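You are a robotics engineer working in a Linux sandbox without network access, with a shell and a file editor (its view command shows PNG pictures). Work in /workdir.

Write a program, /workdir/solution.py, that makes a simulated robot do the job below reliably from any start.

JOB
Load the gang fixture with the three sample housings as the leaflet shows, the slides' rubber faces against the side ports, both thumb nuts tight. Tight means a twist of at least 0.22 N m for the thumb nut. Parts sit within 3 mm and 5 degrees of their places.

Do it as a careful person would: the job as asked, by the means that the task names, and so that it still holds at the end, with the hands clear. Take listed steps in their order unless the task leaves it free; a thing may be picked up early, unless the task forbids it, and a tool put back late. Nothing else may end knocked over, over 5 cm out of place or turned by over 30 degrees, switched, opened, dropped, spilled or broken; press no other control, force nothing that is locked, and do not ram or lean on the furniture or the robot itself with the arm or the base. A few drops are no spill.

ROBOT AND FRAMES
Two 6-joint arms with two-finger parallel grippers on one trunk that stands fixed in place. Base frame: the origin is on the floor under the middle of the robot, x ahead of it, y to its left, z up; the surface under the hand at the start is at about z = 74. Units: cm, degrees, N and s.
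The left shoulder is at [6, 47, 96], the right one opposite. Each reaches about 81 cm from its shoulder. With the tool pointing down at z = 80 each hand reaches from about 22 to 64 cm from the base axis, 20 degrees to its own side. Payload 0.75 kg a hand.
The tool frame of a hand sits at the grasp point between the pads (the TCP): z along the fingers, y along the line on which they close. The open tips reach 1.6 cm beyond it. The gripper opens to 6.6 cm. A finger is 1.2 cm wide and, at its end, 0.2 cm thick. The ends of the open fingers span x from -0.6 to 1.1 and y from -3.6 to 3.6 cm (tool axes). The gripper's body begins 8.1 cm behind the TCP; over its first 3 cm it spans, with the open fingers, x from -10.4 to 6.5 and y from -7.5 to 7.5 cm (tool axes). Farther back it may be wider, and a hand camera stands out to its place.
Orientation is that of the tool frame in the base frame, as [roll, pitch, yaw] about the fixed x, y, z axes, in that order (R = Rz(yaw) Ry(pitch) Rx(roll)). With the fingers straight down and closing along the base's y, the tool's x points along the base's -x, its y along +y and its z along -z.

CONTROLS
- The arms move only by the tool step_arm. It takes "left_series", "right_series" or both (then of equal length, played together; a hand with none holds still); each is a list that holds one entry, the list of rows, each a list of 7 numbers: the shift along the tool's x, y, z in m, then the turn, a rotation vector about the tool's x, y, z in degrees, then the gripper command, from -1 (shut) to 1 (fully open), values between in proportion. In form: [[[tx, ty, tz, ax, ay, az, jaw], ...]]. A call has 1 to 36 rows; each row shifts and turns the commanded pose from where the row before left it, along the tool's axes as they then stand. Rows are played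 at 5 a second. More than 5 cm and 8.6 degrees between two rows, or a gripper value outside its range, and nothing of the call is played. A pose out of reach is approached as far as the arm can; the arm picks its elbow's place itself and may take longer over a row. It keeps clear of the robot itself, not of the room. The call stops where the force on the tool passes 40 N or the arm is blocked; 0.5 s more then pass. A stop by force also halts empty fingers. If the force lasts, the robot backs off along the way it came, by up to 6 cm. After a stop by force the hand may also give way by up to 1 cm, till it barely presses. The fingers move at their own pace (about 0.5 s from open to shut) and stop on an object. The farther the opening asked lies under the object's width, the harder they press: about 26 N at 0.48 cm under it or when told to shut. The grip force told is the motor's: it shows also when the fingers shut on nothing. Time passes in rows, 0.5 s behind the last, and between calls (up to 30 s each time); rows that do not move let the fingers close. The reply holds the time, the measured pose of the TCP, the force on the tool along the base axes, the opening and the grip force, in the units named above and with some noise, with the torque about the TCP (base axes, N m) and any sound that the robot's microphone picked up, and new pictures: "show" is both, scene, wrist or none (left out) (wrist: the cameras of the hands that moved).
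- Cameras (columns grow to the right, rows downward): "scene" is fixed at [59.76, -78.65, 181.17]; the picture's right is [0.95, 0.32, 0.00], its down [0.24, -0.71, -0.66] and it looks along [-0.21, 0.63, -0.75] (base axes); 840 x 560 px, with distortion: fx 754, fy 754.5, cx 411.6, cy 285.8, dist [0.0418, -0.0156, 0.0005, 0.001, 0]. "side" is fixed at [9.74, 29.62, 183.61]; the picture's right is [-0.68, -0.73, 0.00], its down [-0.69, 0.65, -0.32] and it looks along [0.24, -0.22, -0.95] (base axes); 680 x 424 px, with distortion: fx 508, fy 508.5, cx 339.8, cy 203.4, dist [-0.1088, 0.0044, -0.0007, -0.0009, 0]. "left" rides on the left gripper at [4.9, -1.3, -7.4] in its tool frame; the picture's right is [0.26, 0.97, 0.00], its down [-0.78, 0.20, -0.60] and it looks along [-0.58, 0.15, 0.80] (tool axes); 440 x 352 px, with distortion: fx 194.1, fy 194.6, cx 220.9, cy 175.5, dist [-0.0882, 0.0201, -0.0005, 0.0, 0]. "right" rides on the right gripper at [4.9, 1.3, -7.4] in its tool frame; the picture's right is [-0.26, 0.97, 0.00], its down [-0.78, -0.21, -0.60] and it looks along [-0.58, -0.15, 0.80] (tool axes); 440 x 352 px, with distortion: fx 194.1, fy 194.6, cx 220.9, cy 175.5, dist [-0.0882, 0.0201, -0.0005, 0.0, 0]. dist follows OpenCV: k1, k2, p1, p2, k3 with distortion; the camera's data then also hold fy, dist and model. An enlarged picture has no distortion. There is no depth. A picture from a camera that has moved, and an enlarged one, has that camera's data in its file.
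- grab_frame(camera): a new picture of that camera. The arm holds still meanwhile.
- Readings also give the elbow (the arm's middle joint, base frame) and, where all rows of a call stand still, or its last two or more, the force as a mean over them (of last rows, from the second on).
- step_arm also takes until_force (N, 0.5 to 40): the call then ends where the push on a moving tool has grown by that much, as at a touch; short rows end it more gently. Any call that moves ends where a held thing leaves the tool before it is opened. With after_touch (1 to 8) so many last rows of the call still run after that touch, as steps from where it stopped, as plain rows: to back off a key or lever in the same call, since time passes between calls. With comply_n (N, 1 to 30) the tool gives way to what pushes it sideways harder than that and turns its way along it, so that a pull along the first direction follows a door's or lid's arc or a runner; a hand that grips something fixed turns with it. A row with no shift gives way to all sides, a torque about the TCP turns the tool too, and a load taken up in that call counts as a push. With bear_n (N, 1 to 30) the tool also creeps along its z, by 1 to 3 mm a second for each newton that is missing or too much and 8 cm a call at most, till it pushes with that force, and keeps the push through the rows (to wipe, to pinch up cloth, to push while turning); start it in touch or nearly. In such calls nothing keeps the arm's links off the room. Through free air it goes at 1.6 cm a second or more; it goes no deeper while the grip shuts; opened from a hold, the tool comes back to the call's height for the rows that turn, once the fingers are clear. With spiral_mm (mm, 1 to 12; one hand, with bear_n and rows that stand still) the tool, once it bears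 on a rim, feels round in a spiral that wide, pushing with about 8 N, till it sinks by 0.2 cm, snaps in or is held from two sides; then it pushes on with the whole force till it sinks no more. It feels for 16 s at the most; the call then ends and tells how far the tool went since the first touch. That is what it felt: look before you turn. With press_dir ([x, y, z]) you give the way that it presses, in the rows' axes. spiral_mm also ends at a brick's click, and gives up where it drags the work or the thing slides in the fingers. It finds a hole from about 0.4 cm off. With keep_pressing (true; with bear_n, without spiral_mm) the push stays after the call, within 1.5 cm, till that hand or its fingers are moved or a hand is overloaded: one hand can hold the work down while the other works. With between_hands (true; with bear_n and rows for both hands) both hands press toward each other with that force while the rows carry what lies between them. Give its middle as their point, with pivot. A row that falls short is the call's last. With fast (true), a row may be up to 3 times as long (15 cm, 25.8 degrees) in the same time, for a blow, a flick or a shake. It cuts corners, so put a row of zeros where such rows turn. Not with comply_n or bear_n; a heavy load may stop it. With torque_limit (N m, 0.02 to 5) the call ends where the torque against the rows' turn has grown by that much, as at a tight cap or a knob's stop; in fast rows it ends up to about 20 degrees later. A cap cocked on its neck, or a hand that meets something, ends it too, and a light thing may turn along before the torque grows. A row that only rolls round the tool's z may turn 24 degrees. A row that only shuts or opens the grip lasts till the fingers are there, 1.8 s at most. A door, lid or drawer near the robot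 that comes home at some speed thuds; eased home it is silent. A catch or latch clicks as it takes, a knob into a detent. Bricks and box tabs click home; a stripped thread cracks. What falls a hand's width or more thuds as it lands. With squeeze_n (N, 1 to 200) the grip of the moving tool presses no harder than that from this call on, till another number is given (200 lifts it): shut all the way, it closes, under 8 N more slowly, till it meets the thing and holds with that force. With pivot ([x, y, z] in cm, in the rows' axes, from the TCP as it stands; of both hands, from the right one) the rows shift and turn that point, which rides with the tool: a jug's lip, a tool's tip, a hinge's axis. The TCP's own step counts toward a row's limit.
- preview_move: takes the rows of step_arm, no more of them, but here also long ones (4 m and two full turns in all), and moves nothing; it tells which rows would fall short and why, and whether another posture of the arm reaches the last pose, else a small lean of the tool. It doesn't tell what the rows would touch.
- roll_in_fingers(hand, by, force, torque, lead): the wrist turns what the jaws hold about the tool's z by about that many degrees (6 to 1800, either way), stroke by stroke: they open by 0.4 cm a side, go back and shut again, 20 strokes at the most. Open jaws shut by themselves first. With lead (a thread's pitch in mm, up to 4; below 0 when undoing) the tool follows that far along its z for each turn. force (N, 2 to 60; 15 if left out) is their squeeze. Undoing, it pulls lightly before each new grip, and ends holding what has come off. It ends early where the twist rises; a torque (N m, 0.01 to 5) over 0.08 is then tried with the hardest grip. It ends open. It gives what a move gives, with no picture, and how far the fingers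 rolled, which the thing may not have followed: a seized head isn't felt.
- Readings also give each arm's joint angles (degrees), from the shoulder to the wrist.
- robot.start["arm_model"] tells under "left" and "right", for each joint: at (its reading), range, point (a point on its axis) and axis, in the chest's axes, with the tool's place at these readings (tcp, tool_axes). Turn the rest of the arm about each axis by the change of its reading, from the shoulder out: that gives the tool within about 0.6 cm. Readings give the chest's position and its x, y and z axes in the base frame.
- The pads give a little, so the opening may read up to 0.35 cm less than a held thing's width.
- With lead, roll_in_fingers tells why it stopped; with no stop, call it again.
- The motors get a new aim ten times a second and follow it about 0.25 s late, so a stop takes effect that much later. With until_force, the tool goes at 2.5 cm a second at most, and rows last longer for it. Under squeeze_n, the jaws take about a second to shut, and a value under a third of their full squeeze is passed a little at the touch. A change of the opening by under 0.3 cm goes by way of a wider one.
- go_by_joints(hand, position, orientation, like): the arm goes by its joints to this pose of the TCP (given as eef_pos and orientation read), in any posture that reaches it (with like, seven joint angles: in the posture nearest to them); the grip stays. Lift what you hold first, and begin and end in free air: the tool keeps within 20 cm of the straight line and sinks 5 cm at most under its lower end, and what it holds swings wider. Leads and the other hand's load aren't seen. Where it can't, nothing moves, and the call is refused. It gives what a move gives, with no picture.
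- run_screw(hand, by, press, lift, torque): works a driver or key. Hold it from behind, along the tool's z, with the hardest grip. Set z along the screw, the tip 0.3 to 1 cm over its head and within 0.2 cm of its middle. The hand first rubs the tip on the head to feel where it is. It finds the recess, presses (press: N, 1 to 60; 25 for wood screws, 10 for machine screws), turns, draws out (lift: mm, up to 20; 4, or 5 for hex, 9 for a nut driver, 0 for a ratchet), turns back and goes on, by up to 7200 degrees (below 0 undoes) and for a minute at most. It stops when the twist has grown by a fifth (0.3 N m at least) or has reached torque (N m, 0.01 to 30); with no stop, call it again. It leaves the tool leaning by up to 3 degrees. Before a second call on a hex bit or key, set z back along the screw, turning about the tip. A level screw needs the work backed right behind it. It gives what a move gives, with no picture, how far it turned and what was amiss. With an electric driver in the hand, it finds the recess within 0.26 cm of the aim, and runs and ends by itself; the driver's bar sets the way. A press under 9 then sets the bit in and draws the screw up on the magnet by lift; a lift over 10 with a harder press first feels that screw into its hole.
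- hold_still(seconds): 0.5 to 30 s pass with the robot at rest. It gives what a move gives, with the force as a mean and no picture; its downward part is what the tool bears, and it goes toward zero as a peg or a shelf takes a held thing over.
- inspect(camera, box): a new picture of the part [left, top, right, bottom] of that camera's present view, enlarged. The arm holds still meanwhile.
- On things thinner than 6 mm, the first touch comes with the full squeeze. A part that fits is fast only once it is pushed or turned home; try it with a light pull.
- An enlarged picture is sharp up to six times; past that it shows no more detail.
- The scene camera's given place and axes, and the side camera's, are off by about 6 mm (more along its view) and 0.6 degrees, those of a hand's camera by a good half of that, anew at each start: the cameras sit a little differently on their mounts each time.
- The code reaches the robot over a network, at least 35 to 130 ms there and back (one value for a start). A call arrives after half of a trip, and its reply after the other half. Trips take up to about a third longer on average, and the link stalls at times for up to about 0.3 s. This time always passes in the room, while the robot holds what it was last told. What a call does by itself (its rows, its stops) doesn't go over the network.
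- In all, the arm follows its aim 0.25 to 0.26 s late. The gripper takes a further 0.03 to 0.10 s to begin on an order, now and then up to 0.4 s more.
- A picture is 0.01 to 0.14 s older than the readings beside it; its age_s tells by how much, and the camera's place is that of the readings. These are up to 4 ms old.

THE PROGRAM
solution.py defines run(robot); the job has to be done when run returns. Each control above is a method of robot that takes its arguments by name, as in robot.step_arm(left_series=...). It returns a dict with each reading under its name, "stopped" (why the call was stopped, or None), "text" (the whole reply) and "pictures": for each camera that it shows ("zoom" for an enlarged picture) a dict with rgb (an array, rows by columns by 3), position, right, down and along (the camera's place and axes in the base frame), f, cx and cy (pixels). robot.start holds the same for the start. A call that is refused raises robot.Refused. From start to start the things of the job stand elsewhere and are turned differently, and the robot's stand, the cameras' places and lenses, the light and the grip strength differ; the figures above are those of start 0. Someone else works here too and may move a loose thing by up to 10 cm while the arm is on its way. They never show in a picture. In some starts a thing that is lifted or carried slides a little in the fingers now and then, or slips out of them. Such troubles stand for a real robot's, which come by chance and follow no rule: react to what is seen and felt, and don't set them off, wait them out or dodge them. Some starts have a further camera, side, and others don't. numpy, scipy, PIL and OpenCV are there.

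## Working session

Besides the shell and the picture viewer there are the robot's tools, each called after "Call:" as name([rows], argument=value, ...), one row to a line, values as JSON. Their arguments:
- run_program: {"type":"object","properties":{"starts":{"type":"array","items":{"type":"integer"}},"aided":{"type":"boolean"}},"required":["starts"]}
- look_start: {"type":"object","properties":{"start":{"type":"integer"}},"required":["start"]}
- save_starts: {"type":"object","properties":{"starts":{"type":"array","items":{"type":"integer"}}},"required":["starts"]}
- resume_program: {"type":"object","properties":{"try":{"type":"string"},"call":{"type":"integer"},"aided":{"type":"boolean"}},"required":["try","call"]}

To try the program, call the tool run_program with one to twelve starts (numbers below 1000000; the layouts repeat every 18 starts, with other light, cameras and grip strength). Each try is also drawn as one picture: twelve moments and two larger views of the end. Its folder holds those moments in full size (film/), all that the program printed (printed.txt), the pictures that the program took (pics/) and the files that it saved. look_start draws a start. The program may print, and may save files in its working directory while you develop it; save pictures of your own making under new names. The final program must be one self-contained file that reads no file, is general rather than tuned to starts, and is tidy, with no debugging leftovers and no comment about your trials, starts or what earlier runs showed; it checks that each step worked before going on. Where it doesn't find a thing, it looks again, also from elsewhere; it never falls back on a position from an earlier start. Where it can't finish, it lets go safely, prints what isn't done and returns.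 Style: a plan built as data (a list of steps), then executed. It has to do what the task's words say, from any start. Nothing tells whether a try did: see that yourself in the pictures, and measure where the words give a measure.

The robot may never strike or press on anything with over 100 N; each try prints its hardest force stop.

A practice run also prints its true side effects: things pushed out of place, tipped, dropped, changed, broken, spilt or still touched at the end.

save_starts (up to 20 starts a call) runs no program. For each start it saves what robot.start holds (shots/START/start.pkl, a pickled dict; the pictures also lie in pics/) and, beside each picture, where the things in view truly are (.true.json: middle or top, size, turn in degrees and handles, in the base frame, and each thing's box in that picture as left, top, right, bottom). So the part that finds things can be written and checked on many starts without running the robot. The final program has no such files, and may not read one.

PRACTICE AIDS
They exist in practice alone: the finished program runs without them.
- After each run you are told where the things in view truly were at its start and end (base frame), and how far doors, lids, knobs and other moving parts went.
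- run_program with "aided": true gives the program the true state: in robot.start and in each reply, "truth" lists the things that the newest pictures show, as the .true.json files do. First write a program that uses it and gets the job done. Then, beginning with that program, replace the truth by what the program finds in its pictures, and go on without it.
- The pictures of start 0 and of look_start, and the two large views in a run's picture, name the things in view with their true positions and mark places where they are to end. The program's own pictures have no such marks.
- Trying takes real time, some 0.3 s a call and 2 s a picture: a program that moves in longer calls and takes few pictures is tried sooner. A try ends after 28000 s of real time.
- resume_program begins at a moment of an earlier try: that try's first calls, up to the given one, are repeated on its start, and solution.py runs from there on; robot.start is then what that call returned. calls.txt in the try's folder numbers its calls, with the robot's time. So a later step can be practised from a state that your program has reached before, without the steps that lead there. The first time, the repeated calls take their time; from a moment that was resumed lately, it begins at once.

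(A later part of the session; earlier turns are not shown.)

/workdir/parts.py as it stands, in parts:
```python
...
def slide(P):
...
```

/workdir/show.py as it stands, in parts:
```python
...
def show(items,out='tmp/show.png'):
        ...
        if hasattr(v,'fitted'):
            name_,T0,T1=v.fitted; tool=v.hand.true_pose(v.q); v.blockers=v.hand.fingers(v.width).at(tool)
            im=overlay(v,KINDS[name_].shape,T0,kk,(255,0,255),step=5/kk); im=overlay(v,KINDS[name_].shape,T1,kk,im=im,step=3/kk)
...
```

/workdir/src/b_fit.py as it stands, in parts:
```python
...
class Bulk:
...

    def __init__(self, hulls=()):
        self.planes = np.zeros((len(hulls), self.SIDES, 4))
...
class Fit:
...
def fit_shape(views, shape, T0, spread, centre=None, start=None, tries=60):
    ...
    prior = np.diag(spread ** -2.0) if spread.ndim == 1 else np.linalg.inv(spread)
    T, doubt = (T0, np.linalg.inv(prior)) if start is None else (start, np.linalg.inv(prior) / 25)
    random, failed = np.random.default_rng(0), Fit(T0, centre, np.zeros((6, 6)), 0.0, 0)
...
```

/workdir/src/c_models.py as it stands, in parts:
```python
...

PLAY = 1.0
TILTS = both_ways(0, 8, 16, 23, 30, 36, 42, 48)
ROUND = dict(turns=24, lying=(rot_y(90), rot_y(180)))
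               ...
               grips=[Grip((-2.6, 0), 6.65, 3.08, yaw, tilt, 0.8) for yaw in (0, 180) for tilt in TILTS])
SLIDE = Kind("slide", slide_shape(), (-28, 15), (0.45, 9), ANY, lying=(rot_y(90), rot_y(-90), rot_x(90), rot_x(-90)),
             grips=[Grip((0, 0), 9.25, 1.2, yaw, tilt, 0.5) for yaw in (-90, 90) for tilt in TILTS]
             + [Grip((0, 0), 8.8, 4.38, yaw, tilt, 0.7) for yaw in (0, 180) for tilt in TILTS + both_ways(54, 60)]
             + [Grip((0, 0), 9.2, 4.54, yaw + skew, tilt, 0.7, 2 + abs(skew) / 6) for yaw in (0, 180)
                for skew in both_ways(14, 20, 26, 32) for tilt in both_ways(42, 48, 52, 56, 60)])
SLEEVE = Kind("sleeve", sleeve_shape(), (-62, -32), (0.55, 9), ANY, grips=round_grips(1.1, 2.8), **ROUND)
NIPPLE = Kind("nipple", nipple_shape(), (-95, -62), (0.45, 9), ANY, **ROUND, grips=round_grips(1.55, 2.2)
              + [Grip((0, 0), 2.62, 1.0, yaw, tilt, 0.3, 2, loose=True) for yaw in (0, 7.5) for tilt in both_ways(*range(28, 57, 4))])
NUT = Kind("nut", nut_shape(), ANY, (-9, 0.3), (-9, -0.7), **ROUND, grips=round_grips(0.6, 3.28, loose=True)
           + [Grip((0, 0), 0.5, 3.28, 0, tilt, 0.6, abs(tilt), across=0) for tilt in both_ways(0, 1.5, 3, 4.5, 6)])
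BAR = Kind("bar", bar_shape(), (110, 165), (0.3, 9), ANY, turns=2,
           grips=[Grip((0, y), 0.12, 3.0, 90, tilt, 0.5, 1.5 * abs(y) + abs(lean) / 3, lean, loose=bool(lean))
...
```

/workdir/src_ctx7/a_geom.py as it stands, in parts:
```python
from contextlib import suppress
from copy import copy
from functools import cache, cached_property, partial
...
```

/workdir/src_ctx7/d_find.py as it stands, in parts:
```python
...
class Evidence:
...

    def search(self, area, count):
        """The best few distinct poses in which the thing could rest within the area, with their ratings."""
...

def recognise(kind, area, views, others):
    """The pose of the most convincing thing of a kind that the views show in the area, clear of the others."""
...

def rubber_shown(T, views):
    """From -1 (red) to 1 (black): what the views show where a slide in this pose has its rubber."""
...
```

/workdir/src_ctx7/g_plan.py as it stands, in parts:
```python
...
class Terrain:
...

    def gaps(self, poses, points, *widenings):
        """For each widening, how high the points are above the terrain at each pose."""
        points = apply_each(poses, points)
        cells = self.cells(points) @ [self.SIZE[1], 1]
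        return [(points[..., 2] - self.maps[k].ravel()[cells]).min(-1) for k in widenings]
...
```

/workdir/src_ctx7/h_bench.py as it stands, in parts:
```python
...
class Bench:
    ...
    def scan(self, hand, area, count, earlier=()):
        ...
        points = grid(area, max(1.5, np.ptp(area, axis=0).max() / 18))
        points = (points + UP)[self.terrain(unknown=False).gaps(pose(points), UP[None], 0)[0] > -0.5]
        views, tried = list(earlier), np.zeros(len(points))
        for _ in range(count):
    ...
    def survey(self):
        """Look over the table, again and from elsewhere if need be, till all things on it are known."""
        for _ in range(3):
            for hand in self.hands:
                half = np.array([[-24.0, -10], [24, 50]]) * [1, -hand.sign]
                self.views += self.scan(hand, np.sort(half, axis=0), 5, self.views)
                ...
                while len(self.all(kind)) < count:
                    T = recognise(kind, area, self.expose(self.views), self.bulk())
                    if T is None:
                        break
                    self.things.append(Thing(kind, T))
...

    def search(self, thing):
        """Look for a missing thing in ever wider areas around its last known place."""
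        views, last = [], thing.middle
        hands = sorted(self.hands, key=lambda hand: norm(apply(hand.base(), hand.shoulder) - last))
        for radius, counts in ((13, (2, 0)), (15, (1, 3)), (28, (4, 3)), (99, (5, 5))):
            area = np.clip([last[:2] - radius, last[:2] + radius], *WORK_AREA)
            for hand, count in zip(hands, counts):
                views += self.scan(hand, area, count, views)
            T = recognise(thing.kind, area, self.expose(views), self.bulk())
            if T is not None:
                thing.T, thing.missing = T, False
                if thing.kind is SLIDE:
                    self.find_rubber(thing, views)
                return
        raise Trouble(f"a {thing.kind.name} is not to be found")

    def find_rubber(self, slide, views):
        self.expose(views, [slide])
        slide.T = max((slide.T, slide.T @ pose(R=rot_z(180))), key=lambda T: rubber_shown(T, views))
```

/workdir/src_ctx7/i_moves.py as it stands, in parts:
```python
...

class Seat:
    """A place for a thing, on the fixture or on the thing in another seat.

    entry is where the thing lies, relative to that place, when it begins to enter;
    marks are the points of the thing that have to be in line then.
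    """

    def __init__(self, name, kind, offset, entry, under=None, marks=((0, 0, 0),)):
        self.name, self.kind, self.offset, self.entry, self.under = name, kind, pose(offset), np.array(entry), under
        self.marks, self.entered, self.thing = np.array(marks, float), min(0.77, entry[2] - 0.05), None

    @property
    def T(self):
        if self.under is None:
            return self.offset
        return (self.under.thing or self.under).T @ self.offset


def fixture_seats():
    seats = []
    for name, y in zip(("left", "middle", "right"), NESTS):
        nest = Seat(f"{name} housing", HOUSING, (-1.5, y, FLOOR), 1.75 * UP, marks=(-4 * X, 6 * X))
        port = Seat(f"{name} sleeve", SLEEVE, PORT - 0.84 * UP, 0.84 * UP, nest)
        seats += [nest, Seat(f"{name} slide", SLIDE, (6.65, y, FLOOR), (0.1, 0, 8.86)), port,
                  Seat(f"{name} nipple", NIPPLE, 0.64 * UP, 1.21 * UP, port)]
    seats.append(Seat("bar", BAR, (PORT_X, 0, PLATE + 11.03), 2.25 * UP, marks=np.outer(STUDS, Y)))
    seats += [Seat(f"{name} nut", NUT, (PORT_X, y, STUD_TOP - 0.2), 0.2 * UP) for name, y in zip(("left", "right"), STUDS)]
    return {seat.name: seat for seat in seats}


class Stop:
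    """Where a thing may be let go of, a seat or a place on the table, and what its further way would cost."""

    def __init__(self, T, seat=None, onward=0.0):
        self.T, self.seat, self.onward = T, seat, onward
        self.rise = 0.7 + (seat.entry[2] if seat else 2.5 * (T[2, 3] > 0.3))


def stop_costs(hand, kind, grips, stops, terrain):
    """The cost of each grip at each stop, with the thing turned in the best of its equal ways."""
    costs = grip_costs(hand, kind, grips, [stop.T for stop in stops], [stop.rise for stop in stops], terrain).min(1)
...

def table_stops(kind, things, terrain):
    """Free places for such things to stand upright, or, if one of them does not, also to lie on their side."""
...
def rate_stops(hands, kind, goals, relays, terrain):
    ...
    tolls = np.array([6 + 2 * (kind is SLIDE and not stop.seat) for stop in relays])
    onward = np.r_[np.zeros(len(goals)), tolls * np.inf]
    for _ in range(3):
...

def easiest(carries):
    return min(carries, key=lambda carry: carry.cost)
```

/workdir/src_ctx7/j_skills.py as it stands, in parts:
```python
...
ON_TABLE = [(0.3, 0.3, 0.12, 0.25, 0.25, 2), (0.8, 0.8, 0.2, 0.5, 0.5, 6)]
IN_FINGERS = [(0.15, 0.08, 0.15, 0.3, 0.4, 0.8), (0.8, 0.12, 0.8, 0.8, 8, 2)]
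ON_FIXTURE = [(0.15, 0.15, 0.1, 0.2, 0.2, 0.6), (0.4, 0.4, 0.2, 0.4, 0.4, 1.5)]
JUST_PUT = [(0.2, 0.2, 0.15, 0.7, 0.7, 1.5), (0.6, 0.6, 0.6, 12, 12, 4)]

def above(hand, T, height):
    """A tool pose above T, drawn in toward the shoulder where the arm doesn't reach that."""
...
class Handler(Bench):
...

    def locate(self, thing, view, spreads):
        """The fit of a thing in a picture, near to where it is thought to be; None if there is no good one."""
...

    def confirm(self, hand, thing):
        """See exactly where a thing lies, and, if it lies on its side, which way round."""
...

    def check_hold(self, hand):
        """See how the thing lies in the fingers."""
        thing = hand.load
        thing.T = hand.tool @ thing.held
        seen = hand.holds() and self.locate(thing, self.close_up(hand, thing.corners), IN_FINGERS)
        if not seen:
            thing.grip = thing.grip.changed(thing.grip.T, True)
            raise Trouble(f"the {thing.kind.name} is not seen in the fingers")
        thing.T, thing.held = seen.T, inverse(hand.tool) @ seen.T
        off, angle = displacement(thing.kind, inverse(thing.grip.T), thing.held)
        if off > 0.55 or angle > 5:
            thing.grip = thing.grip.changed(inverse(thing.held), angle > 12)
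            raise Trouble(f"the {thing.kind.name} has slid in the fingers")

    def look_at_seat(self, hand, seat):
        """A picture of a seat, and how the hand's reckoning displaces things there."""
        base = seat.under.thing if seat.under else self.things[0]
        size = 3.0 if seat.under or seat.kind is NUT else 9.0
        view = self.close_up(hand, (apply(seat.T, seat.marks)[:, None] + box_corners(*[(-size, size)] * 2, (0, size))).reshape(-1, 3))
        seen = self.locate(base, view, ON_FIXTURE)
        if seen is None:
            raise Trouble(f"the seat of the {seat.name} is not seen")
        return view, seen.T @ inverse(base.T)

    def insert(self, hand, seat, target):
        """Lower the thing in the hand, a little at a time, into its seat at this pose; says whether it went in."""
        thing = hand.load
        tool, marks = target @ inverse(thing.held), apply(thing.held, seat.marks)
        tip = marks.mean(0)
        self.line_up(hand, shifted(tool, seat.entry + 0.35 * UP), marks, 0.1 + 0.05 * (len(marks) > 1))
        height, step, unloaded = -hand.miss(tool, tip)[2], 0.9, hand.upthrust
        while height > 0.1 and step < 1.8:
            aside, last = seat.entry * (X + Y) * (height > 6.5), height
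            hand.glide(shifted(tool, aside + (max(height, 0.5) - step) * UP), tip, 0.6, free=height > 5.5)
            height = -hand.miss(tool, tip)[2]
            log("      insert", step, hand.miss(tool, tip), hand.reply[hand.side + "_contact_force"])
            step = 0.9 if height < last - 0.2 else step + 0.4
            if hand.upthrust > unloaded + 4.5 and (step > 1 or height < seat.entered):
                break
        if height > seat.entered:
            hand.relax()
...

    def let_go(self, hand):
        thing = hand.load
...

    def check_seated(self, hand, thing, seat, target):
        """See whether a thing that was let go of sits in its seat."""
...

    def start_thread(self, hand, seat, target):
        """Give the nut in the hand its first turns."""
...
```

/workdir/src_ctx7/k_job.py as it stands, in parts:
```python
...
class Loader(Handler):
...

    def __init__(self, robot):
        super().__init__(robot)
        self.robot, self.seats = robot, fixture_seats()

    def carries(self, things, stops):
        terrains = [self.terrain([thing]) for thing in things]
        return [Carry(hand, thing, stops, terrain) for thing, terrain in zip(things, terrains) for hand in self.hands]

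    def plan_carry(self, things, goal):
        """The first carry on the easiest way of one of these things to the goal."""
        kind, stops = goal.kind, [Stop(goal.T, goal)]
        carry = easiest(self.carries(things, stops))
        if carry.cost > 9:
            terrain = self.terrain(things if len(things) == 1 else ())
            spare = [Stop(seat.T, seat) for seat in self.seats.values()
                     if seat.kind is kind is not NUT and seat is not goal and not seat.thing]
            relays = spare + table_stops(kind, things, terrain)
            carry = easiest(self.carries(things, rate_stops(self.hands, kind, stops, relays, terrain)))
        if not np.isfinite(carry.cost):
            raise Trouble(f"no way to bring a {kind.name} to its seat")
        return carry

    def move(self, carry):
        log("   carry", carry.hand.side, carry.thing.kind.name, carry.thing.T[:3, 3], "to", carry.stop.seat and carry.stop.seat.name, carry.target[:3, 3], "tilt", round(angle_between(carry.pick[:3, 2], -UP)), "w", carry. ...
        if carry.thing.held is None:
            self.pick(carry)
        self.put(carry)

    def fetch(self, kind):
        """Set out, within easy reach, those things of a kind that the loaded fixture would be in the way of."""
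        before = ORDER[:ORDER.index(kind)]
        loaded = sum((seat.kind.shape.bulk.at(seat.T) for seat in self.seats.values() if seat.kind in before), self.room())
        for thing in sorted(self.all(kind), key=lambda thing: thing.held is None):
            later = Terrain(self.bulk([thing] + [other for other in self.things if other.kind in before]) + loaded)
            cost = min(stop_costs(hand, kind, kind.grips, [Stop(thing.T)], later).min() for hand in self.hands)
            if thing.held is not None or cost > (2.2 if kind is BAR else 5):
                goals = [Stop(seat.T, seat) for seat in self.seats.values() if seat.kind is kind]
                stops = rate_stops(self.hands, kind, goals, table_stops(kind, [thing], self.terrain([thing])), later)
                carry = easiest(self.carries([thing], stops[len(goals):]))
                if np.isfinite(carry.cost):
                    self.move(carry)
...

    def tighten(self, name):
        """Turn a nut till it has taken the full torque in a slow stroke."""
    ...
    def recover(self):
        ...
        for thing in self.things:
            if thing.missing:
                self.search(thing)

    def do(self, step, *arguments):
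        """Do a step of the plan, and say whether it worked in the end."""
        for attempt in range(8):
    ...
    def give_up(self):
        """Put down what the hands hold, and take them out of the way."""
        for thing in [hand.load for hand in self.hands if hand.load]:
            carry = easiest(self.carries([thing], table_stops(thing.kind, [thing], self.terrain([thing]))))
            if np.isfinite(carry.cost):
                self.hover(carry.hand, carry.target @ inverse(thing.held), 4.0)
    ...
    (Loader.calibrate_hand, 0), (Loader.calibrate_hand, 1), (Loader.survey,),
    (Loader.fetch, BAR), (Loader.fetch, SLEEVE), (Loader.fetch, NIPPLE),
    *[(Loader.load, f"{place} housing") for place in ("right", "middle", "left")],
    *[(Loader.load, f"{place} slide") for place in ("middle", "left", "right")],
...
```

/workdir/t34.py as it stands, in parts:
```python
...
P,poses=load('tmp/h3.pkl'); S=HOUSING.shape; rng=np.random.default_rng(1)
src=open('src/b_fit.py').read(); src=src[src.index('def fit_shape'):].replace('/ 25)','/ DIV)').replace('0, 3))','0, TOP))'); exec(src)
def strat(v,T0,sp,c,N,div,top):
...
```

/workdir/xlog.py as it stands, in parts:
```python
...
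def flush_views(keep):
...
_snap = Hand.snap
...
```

```bash
cd /workdir && cat > ed.py <<'E'
def sub(f,a,b,n=1):
    p='/workdir/src/'+f if '/' not in f else f; s=open(p).read()
    assert s.count(a)>=1,(f,a[:60],'missing')
    assert n!=1 or s.count(a)==1,(f,a[:60],'not unique')
    open(p,'w').write(s.replace(a,b))
def between(f,a,b,new):
    p='/workdir/src/'+f; s=open(p).read(); i=s.index(a); j=s.index(b,i+1) if b else len(s)
    open(p,'w').write(s[:i]+new+s[j:])
E
python3 - <<'E'
from ed import *
sub('a_geom.py','from contextlib import suppress\n','')
# ---- fitting
sub('b_fit.py','np.linalg.inv(prior) / 25)','np.linalg.inv(prior) / 3)')
open('src/b_fit.py','a').write('''

def hunt_shape(views, shape, T0, spread, centre):
    """The best of many fits, begun all over the range that the spread (a covariance) allows."""
    def merit(fit):
        twist = twist_between(T0, fit.T, centre)
        return fit.share * min(1, fit.count / 40) - 0.003 * twist @ np.linalg.solve(spread, twist)

    twists = np.random.default_rng(0).normal(size=(15, 6)) @ np.linalg.cholesky(spread).T
    starts = [None] + [twisted(T0, twist, centre) for twist in twists]
    return max((fit_shape(views, shape, T0, spread, centre, start, 100) for start in starts), key=merit)
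''')
# ---- models
between('c_models.py','SLIDE = Kind','NUT = Kind','''SLIDE = Kind("slide", slide_shape(), (-28, 15), (0.45, 9), ANY, lying=(rot_y(90), rot_y(-90), rot_x(90), rot_x(-90)),
             grips=[Grip((0, 0), 9.25, 1.2, yaw, tilt, 0.5) for yaw in (-90, 90) for tilt in TILTS]
             + [Grip((0, 0), 8.8, 4.38, yaw, tilt, 0.7) for yaw in (0, 180) for tilt in TILTS + both_ways(54, 60)]
             + [Grip((0, 0), 8.95, 4.5, yaw + skew, tilt, 1.1, 1 + (skew / 12) ** 2) for yaw in (0, 180)
                for skew in both_ways(9, 16, 20, 25) for tilt in both_ways(42, 48, 53, 56)]
             + [Grip((-0.4 * k * np.sign(tilt), 0), 8.8, 4.38, 90 - 90 * k, tilt, 0.5, 2)
                for k in (-1, 1) for tilt in both_ways(36, 45, 54)])
SLEEVE = Kind("sleeve", sleeve_shape(), (-62, -32), (0.55, 9), ANY, **ROUND, grips=round_grips(1.1, 2.8) + end_grips(1.85))
NIPPLE = Kind("nipple", nipple_shape(), (-95, -62), (0.45, 9), ANY, **ROUND, grips=round_grips(1.55, 2.2) + end_grips(3.7)
              + [Grip((0, 0), 2.62, 1.0, yaw, tilt, 0.3, 2, loose=True) for yaw in (0, 7.5) for tilt in both_ways(*range(28, 57, 4))])
''')
sub('c_models.py','grips=round_grips(0.6, 3.28, loose=True)\n','grips=round_grips(0.6, 3.28, loose=True) + end_grips(1.8)\n')
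sub('c_models.py','''PLAY = 1.0
''','''def end_grips(length):
    """Grips from end to end on a round thing that lies on its side."""
    return [Grip((0, 0), -PLAY / 2, length, yaw, 0, 0.55, 2, lean, loose=True) for yaw in (0, 7.5) for lean in (-90, 90)]


PLAY = 1.0
''')
open('src/c_models.py','a').write('''PORT_RIM = port_shape()
PORT_RIM.hulls = HOUSING.shape.hulls
''')
# ---- planning
sub('g_plan.py','''        points = apply_each(poses, points)
        cells''','''        if poses.size * len(points) > 1e7:
            return np.concatenate([self.gaps(part, points, *widenings) for part in np.array_split(poses, 2)], 1)
        points = apply_each(poses, points)
        cells''')
sub('g_plan.py','''    def gaps(self, poses''','''    def heights(self, points):
        return self.maps[0][tuple(np.moveaxis(self.cells(points), -1, 0))]

    def gaps(self, poses''')
between('i_moves.py','class Seat','def table_stops','''class Seat:
    """A place for a thing, on the fixture or on the thing in another seat.

    entry is how high the thing is when it begins to enter, and marks are its points that have to be in line then.
    lead is how far toward +x it had best go on the lower and on the upper part of its way down.
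    """

    def __init__(self, name, kind, offset, entry, under=None, marks=((0, 0, 0),), lead=(0, 0)):
        self.name, self.kind, self.offset, self.entry, self.under = name, kind, pose(offset), entry, under
        self.marks, self.lead, self.entered, self.thing = np.array(marks, float), lead, min(0.77, entry - 0.05), None

    @property
    def T(self):
        if self.under is None:
            return self.offset
        return (self.under.thing or self.under).T @ self.offset

    def way(self, height):
        """Where the thing should be at this height, relative to its place."""
        return np.interp(height, (4.5, 6.5), self.lead) * X + height * UP


def fixture_seats():
    seats = []
    for name, y in zip(("left", "middle", "right"), NESTS):
        nest = Seat(f"{name} housing", HOUSING, (-1.5, y, FLOOR), 1.75, marks=(-4 * X, 6 * X), lead=(-0.1, -0.1))
        port = Seat(f"{name} sleeve", SLEEVE, PORT - 0.84 * UP, 0.84, nest)
        seats += [nest, Seat(f"{name} slide", SLIDE, (6.65, y, FLOOR), 8.95, lead=(-0.1, 0.1)), port,
                  Seat(f"{name} nipple", NIPPLE, 0.64 * UP, 1.21, port)]
    seats.append(Seat("bar", BAR, (PORT_X, 0, PLATE + 11.03), 2.25, marks=np.outer(STUDS, Y)))
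    seats += [Seat(f"{name} nut", NUT, (PORT_X, y, STUD_TOP - 0.2), 0.2) for name, y in zip(("left", "right"), STUDS)]
    return {seat.name: seat for seat in seats}


class Stop:
    """Where a thing may be brought, a seat or a place on the table, and what its further way would cost.

    With a sweep, the thing is not let go of there, but drawn that far over the table as a rake.
    """

    def __init__(self, T, seat=None, onward=0.0, sweep=None):
        self.T, self.seat, self.onward, self.sweep = T, seat, onward, sweep
        self.rise = 0.7 + (seat.entry if seat else 2.5 * (T[2, 3] > 0.3))


def stop_costs(hand, kind, grips, stops, terrain):
    """The cost of each grip at each stop, with the thing turned in the best of its equal ways."""
    poses, rises = np.array([stop.T for stop in stops]), np.array([stop.rise for stop in stops])
    costs = grip_costs(hand, kind, grips, poses, rises, terrain).min(1)
    swept = [k for k, stop in enumerate(stops) if stop.sweep is not None]
    for share in (0.5, 1) if swept else ():
        further = shifted(poses[swept], [share * stops[k].sweep for k in swept])
        costs[swept] = np.maximum(costs[swept], grip_costs(hand, kind, grips, further, rises[swept], terrain).min(1))
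    return np.where(np.outer([bool(stop.seat) for stop in stops], [grip.loose for grip in grips]), np.inf, costs)


def rake_stops(hands, thing, terrain):
    """Ways to push a small thing over the table, with an upright slide, to where it can be gripped."""
    kind, middle, stops = thing.kind, thing.middle * (X + Y), []
    outline, foot = (thing.corners - middle) * (X + Y), SLIDE.surface[SLIDE.surface[:, 2] < 0.1]
    for way in (circle(24) * np.arange(4, 14, 3)[:, None, None]).reshape(-1, 3):
        steps = np.linspace(0 * way, way, 14)
        if terrain.gaps(pose(middle + steps), 0.6 * outline, 0)[0].min() < -0.05:
            continue
        cost = min(stop_costs(hand, kind, kind.grips, [Stop(pose(middle + way))], terrain).min() for hand in hands)
        for skew, aside, flip in box_corners((-24, -12, 0, 12, 24), (-0.8, 0, 0.8), (0, 180)) if cost < 9 else ():
            R = rot_z(heading(way) + skew)
            T = pose(middle + R @ [(outline @ R[:, 0]).min() - 1.4, aside, 0.7], R @ rot_z(flip))
            adrift = abs(0.7 * np.radians(skew) * norm(way) + aside)
            if terrain.gaps(shifted(T, steps), foot, 1)[0].min() > 0:
                stops.append(Stop(T, onward=2 * cost + 0.1 * norm(way) + abs(aside) + adrift ** 2, sweep=way + 0.8 * unit(way)))
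    return sorted(stops, key=lambda stop: stop.onward)[:400]


''')
sub('i_moves.py','onward = np.r_[np.zeros(len(goals)), tolls * np.inf]','onward = np.r_[[stop.onward for stop in goals], tolls * np.inf]')
# ---- skills
between('j_skills.py','ON_FIXTURE =','def above','''JUST_PUT = [(0.2, 0.2, 0.15, 0.7, 0.7, 1.5), (0.5, 0.3, 0.5, 4, 7, 2)]
ON_FIXTURE = [(0.15, 0.15, 0.1, 0.2, 0.2, 0.6)]


''')
sub('j_skills.py','(0.8, 0.12, 0.8, 0.8, 8, 2)]','(0.6, 0.15, 0.6, 1.5, 8, 2)]')
between('j_skills.py','    def locate','    def confirm','''    def locate(self, thing, view, spreads, shape=None):
        """The fit of a thing in a picture, near to where it is thought to be; None if there is no good one."""
        centre, axes, best, needed = view.focus, np.eye(6), None, 0.45
        if thing.held is not None:
            centre, axes = apply(view.hand.tool, thing.grip.pad), np.kron(np.eye(2), view.hand.tool[:3, :3])
        for deviations, find in zip(spreads, (partial(fit_shape, tries=100), hunt_shape)):
            spread = axes * np.square(deviations) @ axes.T
            fit = find(self.expose([view], [thing]), shape or thing.kind.shape, thing.T, spread, centre)
            surprise = fit.temper(thing.T, spread, view.pixel_size(centre))
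            log("      look", view.number, thing.kind.name, spreads.index(deviations), twist_between(thing.T, fit.T, centre), fit.share, fit.count, float(surprise))
            if fit.share > needed and fit.count > 25:
                best, needed = fit, fit.share + (0.07 if surprise < 10 else -0.03)
            view.fitted = thing.kind.name, thing.T, (best or fit).T, view.blockers
            if needed > 0.8 and surprise < 10:
                break
        if best and len(thing.kind.symmetries) > 2:
            best.T = best.T @ pose(R=rot_z(-heading((inverse(thing.T) @ best.T)[:, 0])))
        return best

''')
between('j_skills.py','    def check_hold','    def let_go','''    def check_hold(self, hand):
        """See how the thing lies in the fingers. Unless that is as planned, the way on has to be planned anew."""
        thing = hand.load
        thing.T = hand.tool @ thing.held
        if not hand.holds():
            raise Trouble(f"the fingers have shut on the {thing.kind.name}")
        seen = self.locate(thing, self.close_up(hand, thing.corners), IN_FINGERS)
        if seen:
            thing.T, thing.held = seen.T, inverse(hand.tool) @ seen.T
            off, angle = displacement(thing.kind, inverse(thing.grip.T), thing.held)
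            if off > 0.55 or angle > 5:
                thing.grip = thing.grip.changed(inverse(thing.held), angle > 12)
                raise Trouble(f"the {thing.kind.name} has slid in the fingers")
        elif not thing.grip.loose:
            thing.grip = thing.grip.changed(thing.grip.T, True)
            raise Trouble(f"the {thing.kind.name} is not seen in the fingers")

    def look_at_seat(self, hand, seat, error):
        """A picture of a seat, and how the hand's reckoning displaces things there: as given, unless it shows that."""
        base = seat.under.thing if seat.under else self.things[0]
        size = 3.0 if seat.under or seat.kind is NUT else 9.0
        view = self.close_up(hand, (apply(seat.T, seat.marks)[:, None] + box_corners(*[(-size, size)] * 2, (0, size))).reshape(-1, 3))
        seen = self.locate(base, view, ON_FIXTURE, PORT_RIM if base.kind is HOUSING else None)
        return view, seen.T @ inverse(base.T) if seen and seen.count > 60 else error

    def insert(self, hand, seat, target):
        """Lower the thing in the hand, a little at a time, into its seat at this pose; says whether it went in."""
        thing = hand.load
        tool, marks = target @ inverse(thing.held), apply(thing.held, seat.marks)
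        tip = marks.mean(0)
        self.line_up(hand, shifted(tool, seat.way(seat.entry + 0.35)), marks, 0.1 + 0.05 * (len(marks) > 1))
        height, step, unloaded = -hand.miss(tool, tip)[2], 0.9, hand.upthrust
        while height > 0.1 and step < 1.8:
            level, last = shifted(tool, seat.way(height)), height
            if norm(hand.miss(level, tip)) > 0.17 and step < 1:
                hand.glide(level, tip, 0.6, free=False)
                log("      trim", hand.miss(tool, tip))
            hand.glide(shifted(tool, seat.way(max(height, 0.5) - step)), tip, 0.6, free=height > 5.5)
            height = -hand.miss(tool, tip)[2]
            log("      insert", step, hand.miss(tool, tip), hand.reply[hand.side + "_contact_force"])
            step = 0.9 if height < last - 0.2 else step + 0.4
            if hand.upthrust > unloaded + 4.5 and (step > 1 or height < seat.entered):
                break
        if height > seat.entered:
            hand.relax()
            self.rise(hand, tool, seat.entry + 0.7)
        return height <= seat.entered

''')
between('j_skills.py','    def check_seated','    def start_thread','''    def sweep(self, hand, stop):
        """Lower the slide in the hand to just over the table, and draw it along."""
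        tool, foot = stop.T @ inverse(hand.load.held), hand.load.held[:3, 3]
        self.line_up(hand, shifted(tool, 3.3 * UP), foot[None], 0.3)
        hand.sink(tool, foot)
        for share in (0.3, 0.65, 1):
            hand.glide(shifted(tool, share * stop.sweep), foot, 0.35)
            log("      sweep", hand.miss(shifted(tool, share * stop.sweep), foot))
        hand.glide(shifted(tool, stop.sweep - 0.6 * unit(stop.sweep)), foot, 0.35)
        self.rise(hand, hand.tool, 3.5)

    def check_seated(self, hand, thing, seat, target, error):
        """See whether a thing that was let go of sits in its seat."""
        thing.T, thing.seat = target, seat
        view, error = self.look_at_seat(hand, seat, error)
        thing.T = error @ target
        seen = self.locate(thing, view, JUST_PUT)
        if seen is None:
            raise thing.lost("is not where it was put")
        thing.T = inverse(error) @ seen.T
        off, angle = displacement(thing.kind, target, thing.T)
        log("      put off", off, angle)
        if off < 0.3 + 0.04 * seat.entry and angle < min(5, 45 / thing.kind.size):
            thing.T, seat.thing = seat.T, thing

    def peek(self, hand, tool):
        """How far a hand must stand back from over a seat to see it past the small thing that it holds."""
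        back, ray = -unit(tool[:3, 0] * (X + Y)), tool[:3, :3] @ (hand.load.held - hand.mount)[:3, 3]
        return back * max(0, 3.0 + 3.5 * (ray @ back) / ray[2]) * (hand.load.kind.size < 5)

    def put(self, carry):
        """Bring the thing in the hand to its stop."""
        hand, thing, stop, seat = carry.hand, carry.thing, carry.stop, carry.stop.seat
        for attempt in range(7):
            tool = carry.target @ inverse(thing.held)
            back = self.peek(hand, tool) * bool(seat)
            self.hover(hand, shifted(tool, back), stop.rise + 2.8)
            self.check_hold(hand)
            if seat is None:
                return self.set_down(hand, carry.target) if stop.sweep is None else self.sweep(hand, stop)
            error = self.look_at_seat(hand, seat, pose())[1]
            if norm(back) > 1.5:
                hand.glide(above(hand, tool, stop.rise + 2.2), np.zeros(3), 1.5)
            nudges = [0.3 * Y, 0.15 * X, 0.5 * Y] if seat.kind is SLIDE else [0.12 * X, 0.12 * Y, 0 * X]
            target = shifted(error @ carry.target, (attempt > 1) * (-1) ** attempt * nudges[attempt // 2 - 1])
            if self.insert(hand, seat, target):
                if seat.kind is NUT:
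                    return self.start_thread(hand, seat, target)
                self.let_go(hand)
                return self.check_seated(hand, thing, seat, carry.target, error)
        thing.grip.cost += 4
        thing.grip = thing.grip.changed(thing.grip.T, True)
        raise Trouble(f"the {seat.name} does not go in")

''')
between('k_job.py','    def __init__','    def tighten','''    def __init__(self, robot):
        super().__init__(robot)
        self.robot, self.seats, self.due = robot, fixture_seats(), []

    def loads(self):
        return [hand.load for hand in self.hands if hand.load]

    def easiest(self, things, stops):
        """The easiest carry of one of these things to one of these stops; None if there is none."""
        terrains = [self.terrain([thing]) for thing in things]
        carries = [Carry(hand, thing, stops, terrain) for thing, terrain in zip(things, terrains) for hand in self.hands]
        return min((carry for carry in carries if np.isfinite(carry.cost)), key=lambda carry: carry.cost, default=None)

    def plan_carry(self, things, goals):
        """The first carry on the easiest way of one of these things to one of the goals."""
        kind, seat = things[0].kind, goals[0].seat
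        carry = self.easiest(things, goals)
        if carry and carry.cost < 9 + goals[0].onward:
            return carry
        terrain = self.terrain(things if len(things) == 1 else ())
        spare = [Stop(other.T, other) for other in self.seats.values()
                 if seat and other.kind is kind is not NUT and other is not seat and not other.thing]
        return self.easiest(things, rate_stops(self.hands, kind, goals, spare + table_stops(kind, things, terrain), terrain))

    def move(self, carry):
        log("   carry", carry.hand.side, carry.thing.kind.name, carry.thing.T[:3, 3], "to", carry.stop.seat and carry.stop.seat.name, carry.target[:3, 3], "sweep", carry.stop.sweep, "tilt", round(angle_between(carry.grip.T[:3, 2], -UP)), "yaw", round(heading(carry.grip.T[:3, 1])), "w", carry.grip.width, "cost", float(carry.cost), "t", carry.hand.reply["t"])
        if carry.thing.held is None:
            self.pick(carry)
        self.put(carry)

    def terrain_at_turn(self, thing):
        """What will stand in the way when it is a thing's turn to be loaded."""
        before = ORDER[:ORDER.index(thing.kind)]
        loaded = sum((seat.kind.shape.bulk.at(seat.T) for seat in self.seats.values() if seat.kind in before), self.room())
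        return Terrain(self.bulk([thing] + [other for other in self.things if other.kind in before]) + loaded)

    def set_out(self, thing):
        """Put a thing on the table where it is easy to take to a seat; says whether there is a way to."""
        goals = [Stop(seat.T, seat) for seat in self.seats.values() if seat.kind is thing.kind]
        places = table_stops(thing.kind, [thing], self.terrain([thing]))
        rated = rate_stops(self.hands, thing.kind, goals, places, self.terrain_at_turn(thing))
        carry = self.easiest([thing], rated[len(goals):])
        if carry:
            self.move(carry)
        return bool(carry)

    def rake(self, thing):
        """Push a small thing that no hand can grip to where one can; says whether there is a way to."""
        goals = rake_stops(self.hands, thing, self.terrain([thing])) if thing.kind.size < 5 else []
        slides = [slide for slide in self.all(SLIDE) if not slide.seat] or self.all(SLIDE)
        for _ in range(4):
            carry = self.plan_carry(slides, goals) if goals else None
            if carry is None:
                return False
            slides, thing.missing = [carry.thing], carry.stop.sweep is not None
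            self.move(carry)
            if thing.missing:
                thing.T = shifted(thing.T, carry.stop.sweep)
                self.recover()
                return True
        return False

    def fetch(self, *kinds):
        """Set out, within easy reach, those things that the loaded fixture would be in the way of."""
        things = self.loads() + [thing for kind in kinds for thing in self.all(kind) if thing.held is None]
        for thing in things * 3:
            if thing in things:
                later = self.terrain_at_turn(thing)
                cost = min(stop_costs(hand, thing.kind, thing.kind.grips, [Stop(thing.T)], later).min() for hand in self.hands)
                if thing.held is None and cost < (2.2 if thing.kind is BAR else 5) or self.set_out(thing):
                    things.remove(thing)
                else:
                    self.rake(thing)

    def fill(self, seat):
        """Bring a thing to a seat, or, if none can be gripped, at least within reach."""
        things = self.loads() or [thing for thing in self.all(seat.kind) if not (thing.seat and thing.seat.thing is thing)]
        if things[0].kind is not seat.kind:
            return self.set_out(things[0])
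        for _ in range(5):
            carry = self.plan_carry(things, [Stop(seat.T, seat)])
            if carry is None:
                if not any(self.rake(thing) for thing in things if thing.held is None):
                    raise Trouble(f"no way to bring a {seat.kind.name} to its seat")
                return
            things = [carry.thing]
            self.move(carry)
            if seat.thing:
                return

    def load(self, name):
        """Fill the seat of that name, after any earlier one that has been emptied."""
        self.due.append(self.seats[name])
        for _ in range(6):
            empty = [seat for seat in self.due if not seat.thing]
            if not empty:
                return
            self.fill(empty[0])
        raise Trouble(f"the {name} is not in its seat")

''')
sub('k_job.py','''            if thing.missing:
                self.search(thing)
''','''            if thing.missing:
                for load in self.loads():
                    self.set_out(load)
                self.search(thing)
''')
sub('k_job.py','''        for thing in [hand.load for hand in self.hands if hand.load]:
            carry = easiest(self.carries([thing], table_stops(thing.kind, [thing], self.terrain([thing]))))
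            if np.isfinite(carry.cost):''','''        for thing in self.loads():
            carry = self.easiest([thing], table_stops(thing.kind, [thing], self.terrain([thing])))
            if carry:''')
sub('k_job.py','''    (Loader.fetch, BAR), (Loader.fetch, SLEEVE), (Loader.fetch, NIPPLE),
''','''    (Loader.fetch, BAR), (Loader.fetch, SLEEVE, NIPPLE), (Loader.fetch, NUT),
''')
between('i_moves.py','\n\ndef easiest',None,'')
E
cat t25.py
```

```text
from dev import *
import sys, dev
dev.log=lambda *a:0
def tilt(T): return angle_between(T[:3,2],-UP)
ORDER=[HOUSING,SLIDE,SLEEVE,NIPPLE,BAR,NUT]
def plan(b,things,goal,S):
    kind=goal.kind; ter={t:b.terrain([t]) for t in things}; stops=[Stop(goal.T,goal)]
    c=easiest(Carry(h,t,kind.grips,stops,ter[t]) for t in things for h in b.hands)
    if c.cost>9:
        T=ter[things[0]] if len(things)==1 else b.terrain()
        spare=[Stop(x.T,x) for x in S.values() if x.kind is kind and x is not goal and not x.thing and kind is not NUT]
        rests=kind.rests[:1+any(t.T[2,2]<.9 for t in things)]
        stops=rate_stops(b.hands,kind,stops,spare+table_stops(kind,rests,T),T)
        c=easiest(Carry(h,t,kind.grips,stops,ter[t]) for t in things for h in b.hands)
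    return c
def do(m):
    t=m.thing; txt=f' {m.hand.side[0]}{tilt(m.pick):.0f}'+(f'w{m.grip.width}' if t.kind is SLIDE else '')+(f'c{m.grip.cost:.1f}' if m.grip.cost else '')
    if t.seat: t.seat.thing=None
    t.T,t.seat=m.target,m.stop.seat
    if t.seat: t.seat.thing=t
    return txt
for s in map(int,sys.argv[1:]):
    b=true_bench(s); S=fixture_seats(); print('== start',s,FIX[s]); n=0; t0=time.time(); line=[]
    for kind in (BAR,SLEEVE,NIPPLE):
        before=ORDER[:ORDER.index(kind)]
        for t in b.all(kind):
            later=Terrain(b.bulk([t]+[x for x in b.things if x.kind in before])+sum((x.kind.shape.bulk.at(x.T) for x in S.values() if x.kind in before),b.room()))
            cl=min(stop_costs(h,kind,kind.grips,[Stop(t.T)],later).min() for h in b.hands)
            if cl>(2.2 if kind is BAR else 5):
                now=b.terrain([t])
                stops=rate_stops(b.hands,kind,[Stop(x.T,x) for x in S.values() if x.kind is kind],table_stops(kind,kind.rests[:1+(t.T[2,2]<.9)],now),later)
                m=easiest(Carry(h,t,kind.grips,[x for x in stops if not x.seat],now) for h in b.hands)
                txt=f'{kind.name}({t.T[0,3]:.0f},{t.T[1,3]:.0f}) later {cl:.1f} now {m.cost:.1f}'
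                if np.isfinite(m.cost): txt+=do(m)+f' ({t.T[0,3]:.0f},{t.T[1,3]:.0f},{heading(t.T[:,0]):.0f}°)'; n+=1
                line.append(txt)
    if line: print('   FETCH',' | '.join(line))
    for kind in ORDER:
        goals=[x for x in S.values() if x.kind is kind]
        if kind is HOUSING or kind is NUT: goals=goals[::-1]
        if kind is SLIDE: goals=[goals[1],goals[0],goals[2]]
        line=[]
        for goal in goals:
            m=plan(b,[t for t in b.all(kind) if not t.seat],goal,S)
            txt=f'{goal.name[:1]}[{m.cost:.1f}]'
            for k in range(5):
                if not np.isfinite(m.cost): txt+=f' ({m.thing.T[0,3]:.0f},{m.thing.T[1,3]:.0f}) FAIL'; m.thing.T=goal.T; m.thing.seat=goal; goal.thing=m.thing; break
                txt+=do(m); n+=1; t=m.thing
                if t.seat is goal: break
                txt+=' '+(t.seat.name.split()[0] if t.seat else f'({t.T[0,3]:.0f},{t.T[1,3]:.0f})')
                m=plan(b,[t],goal,S)
            line.append(txt)
        print('  ',kind.name,' | '.join(line))
    print('   moves',n,round(time.time()-t0),'s')
```

```bash
cd /workdir && python3 - <<'E'
from ed import *
between('d_find.py','def recognise','def rubber_shown','''def nearest_views(views, points):
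    return sorted(views, key=lambda view: -(view.sees(points) * nearness(view.eye, points)).sum())[:4]


def recognise(kind, area, views, others, level=0.0):
    """A score and the pose for the most convincing thing of a kind that the views show clear of the others."""
    best, best_score, best_rating = None, 0.0, 0.0
    shift, swing = 0.3 + 0.025 * kind.size, 3 + 3 * (kind.size < 20) + 8 * (kind.size < 5)
    for rest in shifted(np.array(kind.rests), level * UP):
        evidence = Evidence(kind, rest, views)
        for rating, rough in evidence.search(area, 8 if kind.size < 40 else 14):
            if rating < best_rating - 0.1:
                break
            near = nearest_views(views, apply(rough @ inverse(rest), evidence.inside))
            for flip in (0, 180) if kind is HOUSING or abs(rest[2, 2]) < 0.5 else (0,):
                start = twisted(rough, np.r_[0, 0, 0, 0, 0, flip], apply(rough, kind.shape.middle))
                fit = fit_shape(near, kind.shape, start, [shift, shift, 0.3, 0.4, 0.4, swing], tries=100)
                place = fit.T @ inverse(rest)
                rating = float(evidence.rate(place[None])[0])
                score = fit.share + 0.3 * rating
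                clear = (others.gaps(apply(place, evidence.inside), 1) < 0).mean() < 0.15
                if score > 0.7: log("   candidate", kind.name, fit.T[:3, 3], round(heading(fit.T[:, 0])), rating, fit.share, fit.count, score, clear)
                if clear and fit.share > 0.55 and fit.count > 20 and score > best_score:
                    flat = pose(place[:3, 3] * [1, 1, place[2, 3] > 0], rot_z(heading(place[:, 0])))
                    best, best_score, best_rating = flat @ rest, score, rating
        if best_score > 0.9:
            break
    return best_score, best


''')
sub('h_bench.py','''                    T = recognise(kind, area, self.expose(self.views), self.bulk())
                    if T is None:
                        break''','''                    score, T = recognise(kind, area, self.expose(self.views), self.bulk())
                    if score < needed:
                        break''')
sub('h_bench.py','''        for _ in range(3):
            for hand in self.hands:
                half''','''        for needed in (0.7, 0.65, 0.6):
            for hand in self.hands:
                half''')
sub('h_bench.py','''        points = (points + UP)[self.terrain(unknown=False).gaps(pose(points), UP[None], 0)[0] > -0.5]
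''','''        points[:, 2] = self.terrain(unknown=False).heights(points) + 1
        points = points[points[:, 2] < (14 if self.surveyed else 2.5)]
''')
between('h_bench.py','    def search','    def find_rubber','''    def search(self, thing):
        """Look for a missing thing in ever wider areas around its last known place."""
        kind, views, last = thing.kind, [], thing.middle
        hands = sorted(self.hands, key=lambda hand: norm(apply(hand.base(), hand.shoulder) - last))
        others = self.bulk(self.all(SLIDE_HOLDER) + self.all(NIPPLE_HOLDER))
        for radius, counts, needed in ((8, (2, 0), 0.9), (14, (2, 2), 0.85), (28, (4, 3), 0.8), (99, (5, 5), 0.68)):
            area = np.clip([last[:2] - radius, last[:2] + radius], *WORK_AREA)
            for hand, count in zip(hands, counts):
                views += self.scan(hand, area, 0 if hand.load else count, views)
            found = [recognise(kind, area, self.expose(views), others)]
            if found[0][0] < needed:
                found += [recognise(kind, area, views, others, level) for level in self.ledges(area)]
                fit = hunt_shape(nearest_views(views, thing.corners), kind.shape, thing.T, np.diag([0.3] * 3 + [80] * 3), last)
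                found.append((fit.share + 0.15 * (fit.count > 100), fit.T))
            score, T = max(found, key=lambda pair: pair[0])
            log("   search", kind.name, radius, [round(pair[0], 2) for pair in found], None if T is None else T[:3, 2:].T.ravel())
            if score > needed:
                thing.T, thing.missing = T, False
                if kind is SLIDE:
                    self.find_rubber(thing, views)
                return
        raise Trouble(f"a {kind.name} is not to be found")

    def ledges(self, area):
        """The heights of the flat tops in an area that a thing may have fallen on."""
        heights = self.terrain().heights(grid(area, 0.5))
        return [level for level in (PLATE, FLOOR, 3.2) if (abs(heights - level) < 0.4).sum() > 30]

''')
sub('k_job.py','''                self.search(thing)
''','''                self.search(thing)
                for seat in self.seats.values():
                    off = thing.T[:3, 3] - seat.T[:3, 3]
                    if seat.kind is thing.kind and norm(off[:2]) < 1 and off[2] > -0.5:
                        thing.seat = seat
''')
sub('/workdir/xlog.py',"d['jpg']=","d['fitted']=d['fitted'][:3]+((d['fitted'][3].planes.astype('f4'),d['fitted'][3].middles,d['fitted'][3].radii),) if 'fitted' in d else None\n        if d['fitted'] is None: del d['fitted']\n        d['jpg']=")
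sub('/workdir/show.py',"name_,T0,T1=v.fitted; tool=v.hand.true_pose(v.q); v.blockers=v.hand.fingers(v.width).at(tool)","name_,T0,T1=v.fitted[:3]; tool=v.hand.true_pose(v.q); v.blockers=Bulk.of(*v.fitted[3]) if len(v.fitted)>3 else v.hand.fingers(v.width).at(tool)")
E
grep -h "candidate" runs/033_start{1,4,6,17}/log.txt | awk '{n=NF; if ($(n-1)>0.55 && $n=="True") print $2, $(n-1)}' | sort | awk '{a[$1]=a[$1]" "$2} END{for(k in a) print k, a[k]}' | cut -c1-400
cat > t25.py <<'E'
from dev import *
import sys, dev, resource
dev.log=lambda *a:0
def tilt(T): return angle_between(T[:3,2],-UP)
class Fake(Loader):
    def move(b,m):
        t=m.thing; txt=f'{t.kind.name[:3]}({t.T[0,3]:.0f},{t.T[1,3]:.0f}){m.hand.side[0]}{tilt(m.pick):.0f}'+(f'w{m.grip.width}y{heading(m.grip.T[:3,1])%180-90:.0f}' if t.kind is SLIDE else '')+(f'c{m.grip.cost:.1f}' if m.grip.cost else '')
        if t.seat: t.seat.thing=None
        t.T,t.seat=m.target,m.stop.seat; t.held=m.hand.load=None
        if t.seat: t.seat.thing=t
        if m.stop.sweep is not None: txt+=f' SWEEP{m.stop.sweep[:2].round(1)} face {heading(t.T[:,0]):.0f} tilt{tilt(m.grip.T):.0f}'; m.hand.load=t; t.grip=m.grip; t.held=inverse(m.grip.T)
        b.line.append(txt+'>'+(t.seat.name[:1] if t.seat else f'({t.T[0,3]:.0f},{t.T[1,3]:.0f})')+f'[{m.cost:.0f}]')
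    def back_off(b,h): pass
    def search(b,t): t.missing=False
LAST=int(os.environ.get('LAST',21))
for s in map(int,sys.argv[1:]):
    b=true_bench(s,Fake); t0=time.time(); b.line=[]
    for k,(step,*a) in enumerate(PLAN[:LAST]):
        if k<3: continue
        try: step(b,*a)
        except Trouble as e: b.line.append('FAIL '+str(e)); break
        if k==5: b.line.append('||')
    print('==',s,FIX[s],len(b.line)-1,'moves',round(time.time()-t0),'s',resource.getrusage(0).ru_maxrss>>10,'MB:',' '.join(b.line))
E
(LAST=6 python3 t25.py 5 8 9 > tmp/o1 2>&1 &  LAST=6 python3 t25.py 10 13 6 1 > tmp/o2 2>&1; wait); cat tmp/o1 tmp/o2
```

```text
nut  0.59 0.65 0.65 0.65 0.65 0.84 0.98 1.04 1.04 1.09 1.09 1.09 1.09 1.1 1.11
nipple  0.57 0.58 0.58 0.6 0.6 0.62 0.64 0.66 0.66 0.66 0.68 0.68 0.72 0.73 0.74 0.74 0.77 0.82 0.83 0.86 0.87 0.87 0.88 0.88 0.88 0.91 0.92 0.92 0.92 0.92 0.93 0.93 0.93 0.94 0.94 0.95 0.95 0.95 0.95 0.96 0.96 0.96 0.96 0.96 0.99 1.01 1.05 1.08 1.1 1.1
leaflet  0.6 0.61 0.61 0.62 0.66 0.71 0.72 0.76 0.79 0.82 0.89 0.89 1.04 1.05 1.09 1.12
slide  0.56 0.61 0.62 0.63 0.64 0.64 0.65 0.69 0.69 0.7 0.7 0.7 0.7 0.71 0.71 0.72 0.74 0.74 0.74 0.74 0.75 0.76 0.77 0.78 0.78 0.78 0.79 0.79 0.79 0.79 0.79 0.8 0.8 0.8 0.8 0.8 0.8 0.81 0.81 0.81 0.81 0.81 0.81 0.81 0.86 0.87 0.91 0.91 0.99 0.99 1.0 1.02
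sleeve  0.82 0.82 0.87 0.89 0.89 0.89 0.89 0.9 0.9 0.9 0.91 0.91 0.91 0.95 0.95 0.96 0.97 0.97 0.97 0.98 0.98 0.98 0.99 0.99 0.99 1.02
housing  0.56 0.57 0.57 0.58 0.58 0.59 0.59 0.6 0.61 0.61 0.61 0.62 0.62 0.63 0.64 0.65 0.65 0.66 0.66 0.66 0.67 0.67 0.68 0.68 0.68 0.69 0.69 0.7 0.71 0.71 0.71 0.71 0.71 0.72 0.74 0.78 0.79 0.79 0.8 0.83 0.85 0.87 0.88 0.88 0.88 0.89 0.91 0.92 0.92 0.92 0.92 0.92 0.93 0.93 0.94 0.94 0.95 0.96 0.97 0.97 0.98
bar  1.02 1.03 1.12 1.15 1.17 1.18 1.19
== 5 (52, 6) 0 moves 13 s 156 MB: ||
== 8 (47, 11) 3 moves 27 s 251 MB: sli(-1,-24)r0w4.38y0>(-12,-24)[20] sli(-12,-24)l36w1.2y-90 SWEEP[ 3.6 13.3] face 63 tilt36>(14,-8)[12] sli(14,-8)l36w1.2y-90>(11,28)[11] ||
== 9 (47, 11) 7 moves 48 s 251 MB: sli(-6,-24)r0w1.2y-90>(-19,-20)[26] sli(-19,-20)l30w4.38y0 SWEEP[ 4.6 -1.2] face -39 tilt30>(12,-1)[18] sli(12,-1)l30w4.38y0>(-20,-18)[10] sli(-20,-18)l42w1.2y-90 SWEEP[ 0.  13.8] face 78 tilt42>(12,-11)[20] sli(12,-11)l42w1.2y-90>(8,30)[11] sli(8,30)l42w1.2y-90 SWEEP[ 0.  10.8] face -102 tilt42>(16,-7)[15] sli(16,-7)l42w1.2y-90>(0,30)[11] ||
== 10 (52, 6) 3 moves 40 s 274 MB: bar(-16,2)l0>(-16,2)[9] sli(-5,-25)r42w1.2y-90 SWEEP[ 2.  -7.5] face -63 tilt42>(13,-10)[16] sli(13,-10)r42w1.2y-90>(-12,0)[12] ||
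== 13 (47, 11) 4 moves 24 s 274 MB: sli(-7,-23)l36w1.2y-90 SWEEP[3.9 6.8] face 48 tilt36>(12,-7)[16] sli(12,-7)l36w1.2y-90>(8,24)[11] sli(8,24)l42w1.2y-90 SWEEP[-5.5 -5.5] face 45 tilt42>(17,-8)[16] sli(17,-8)l42w1.2y-90>(8,30)[11] ||
== 6 (47, 21) 1 moves 4 s 274 MB: nip(16,-16)l35>(-19,-2)[14] ||
== 1 (57, 1) 1 moves 3 s 274 MB: bar(-15,-1)l8>(-13,18)[16] ||
```

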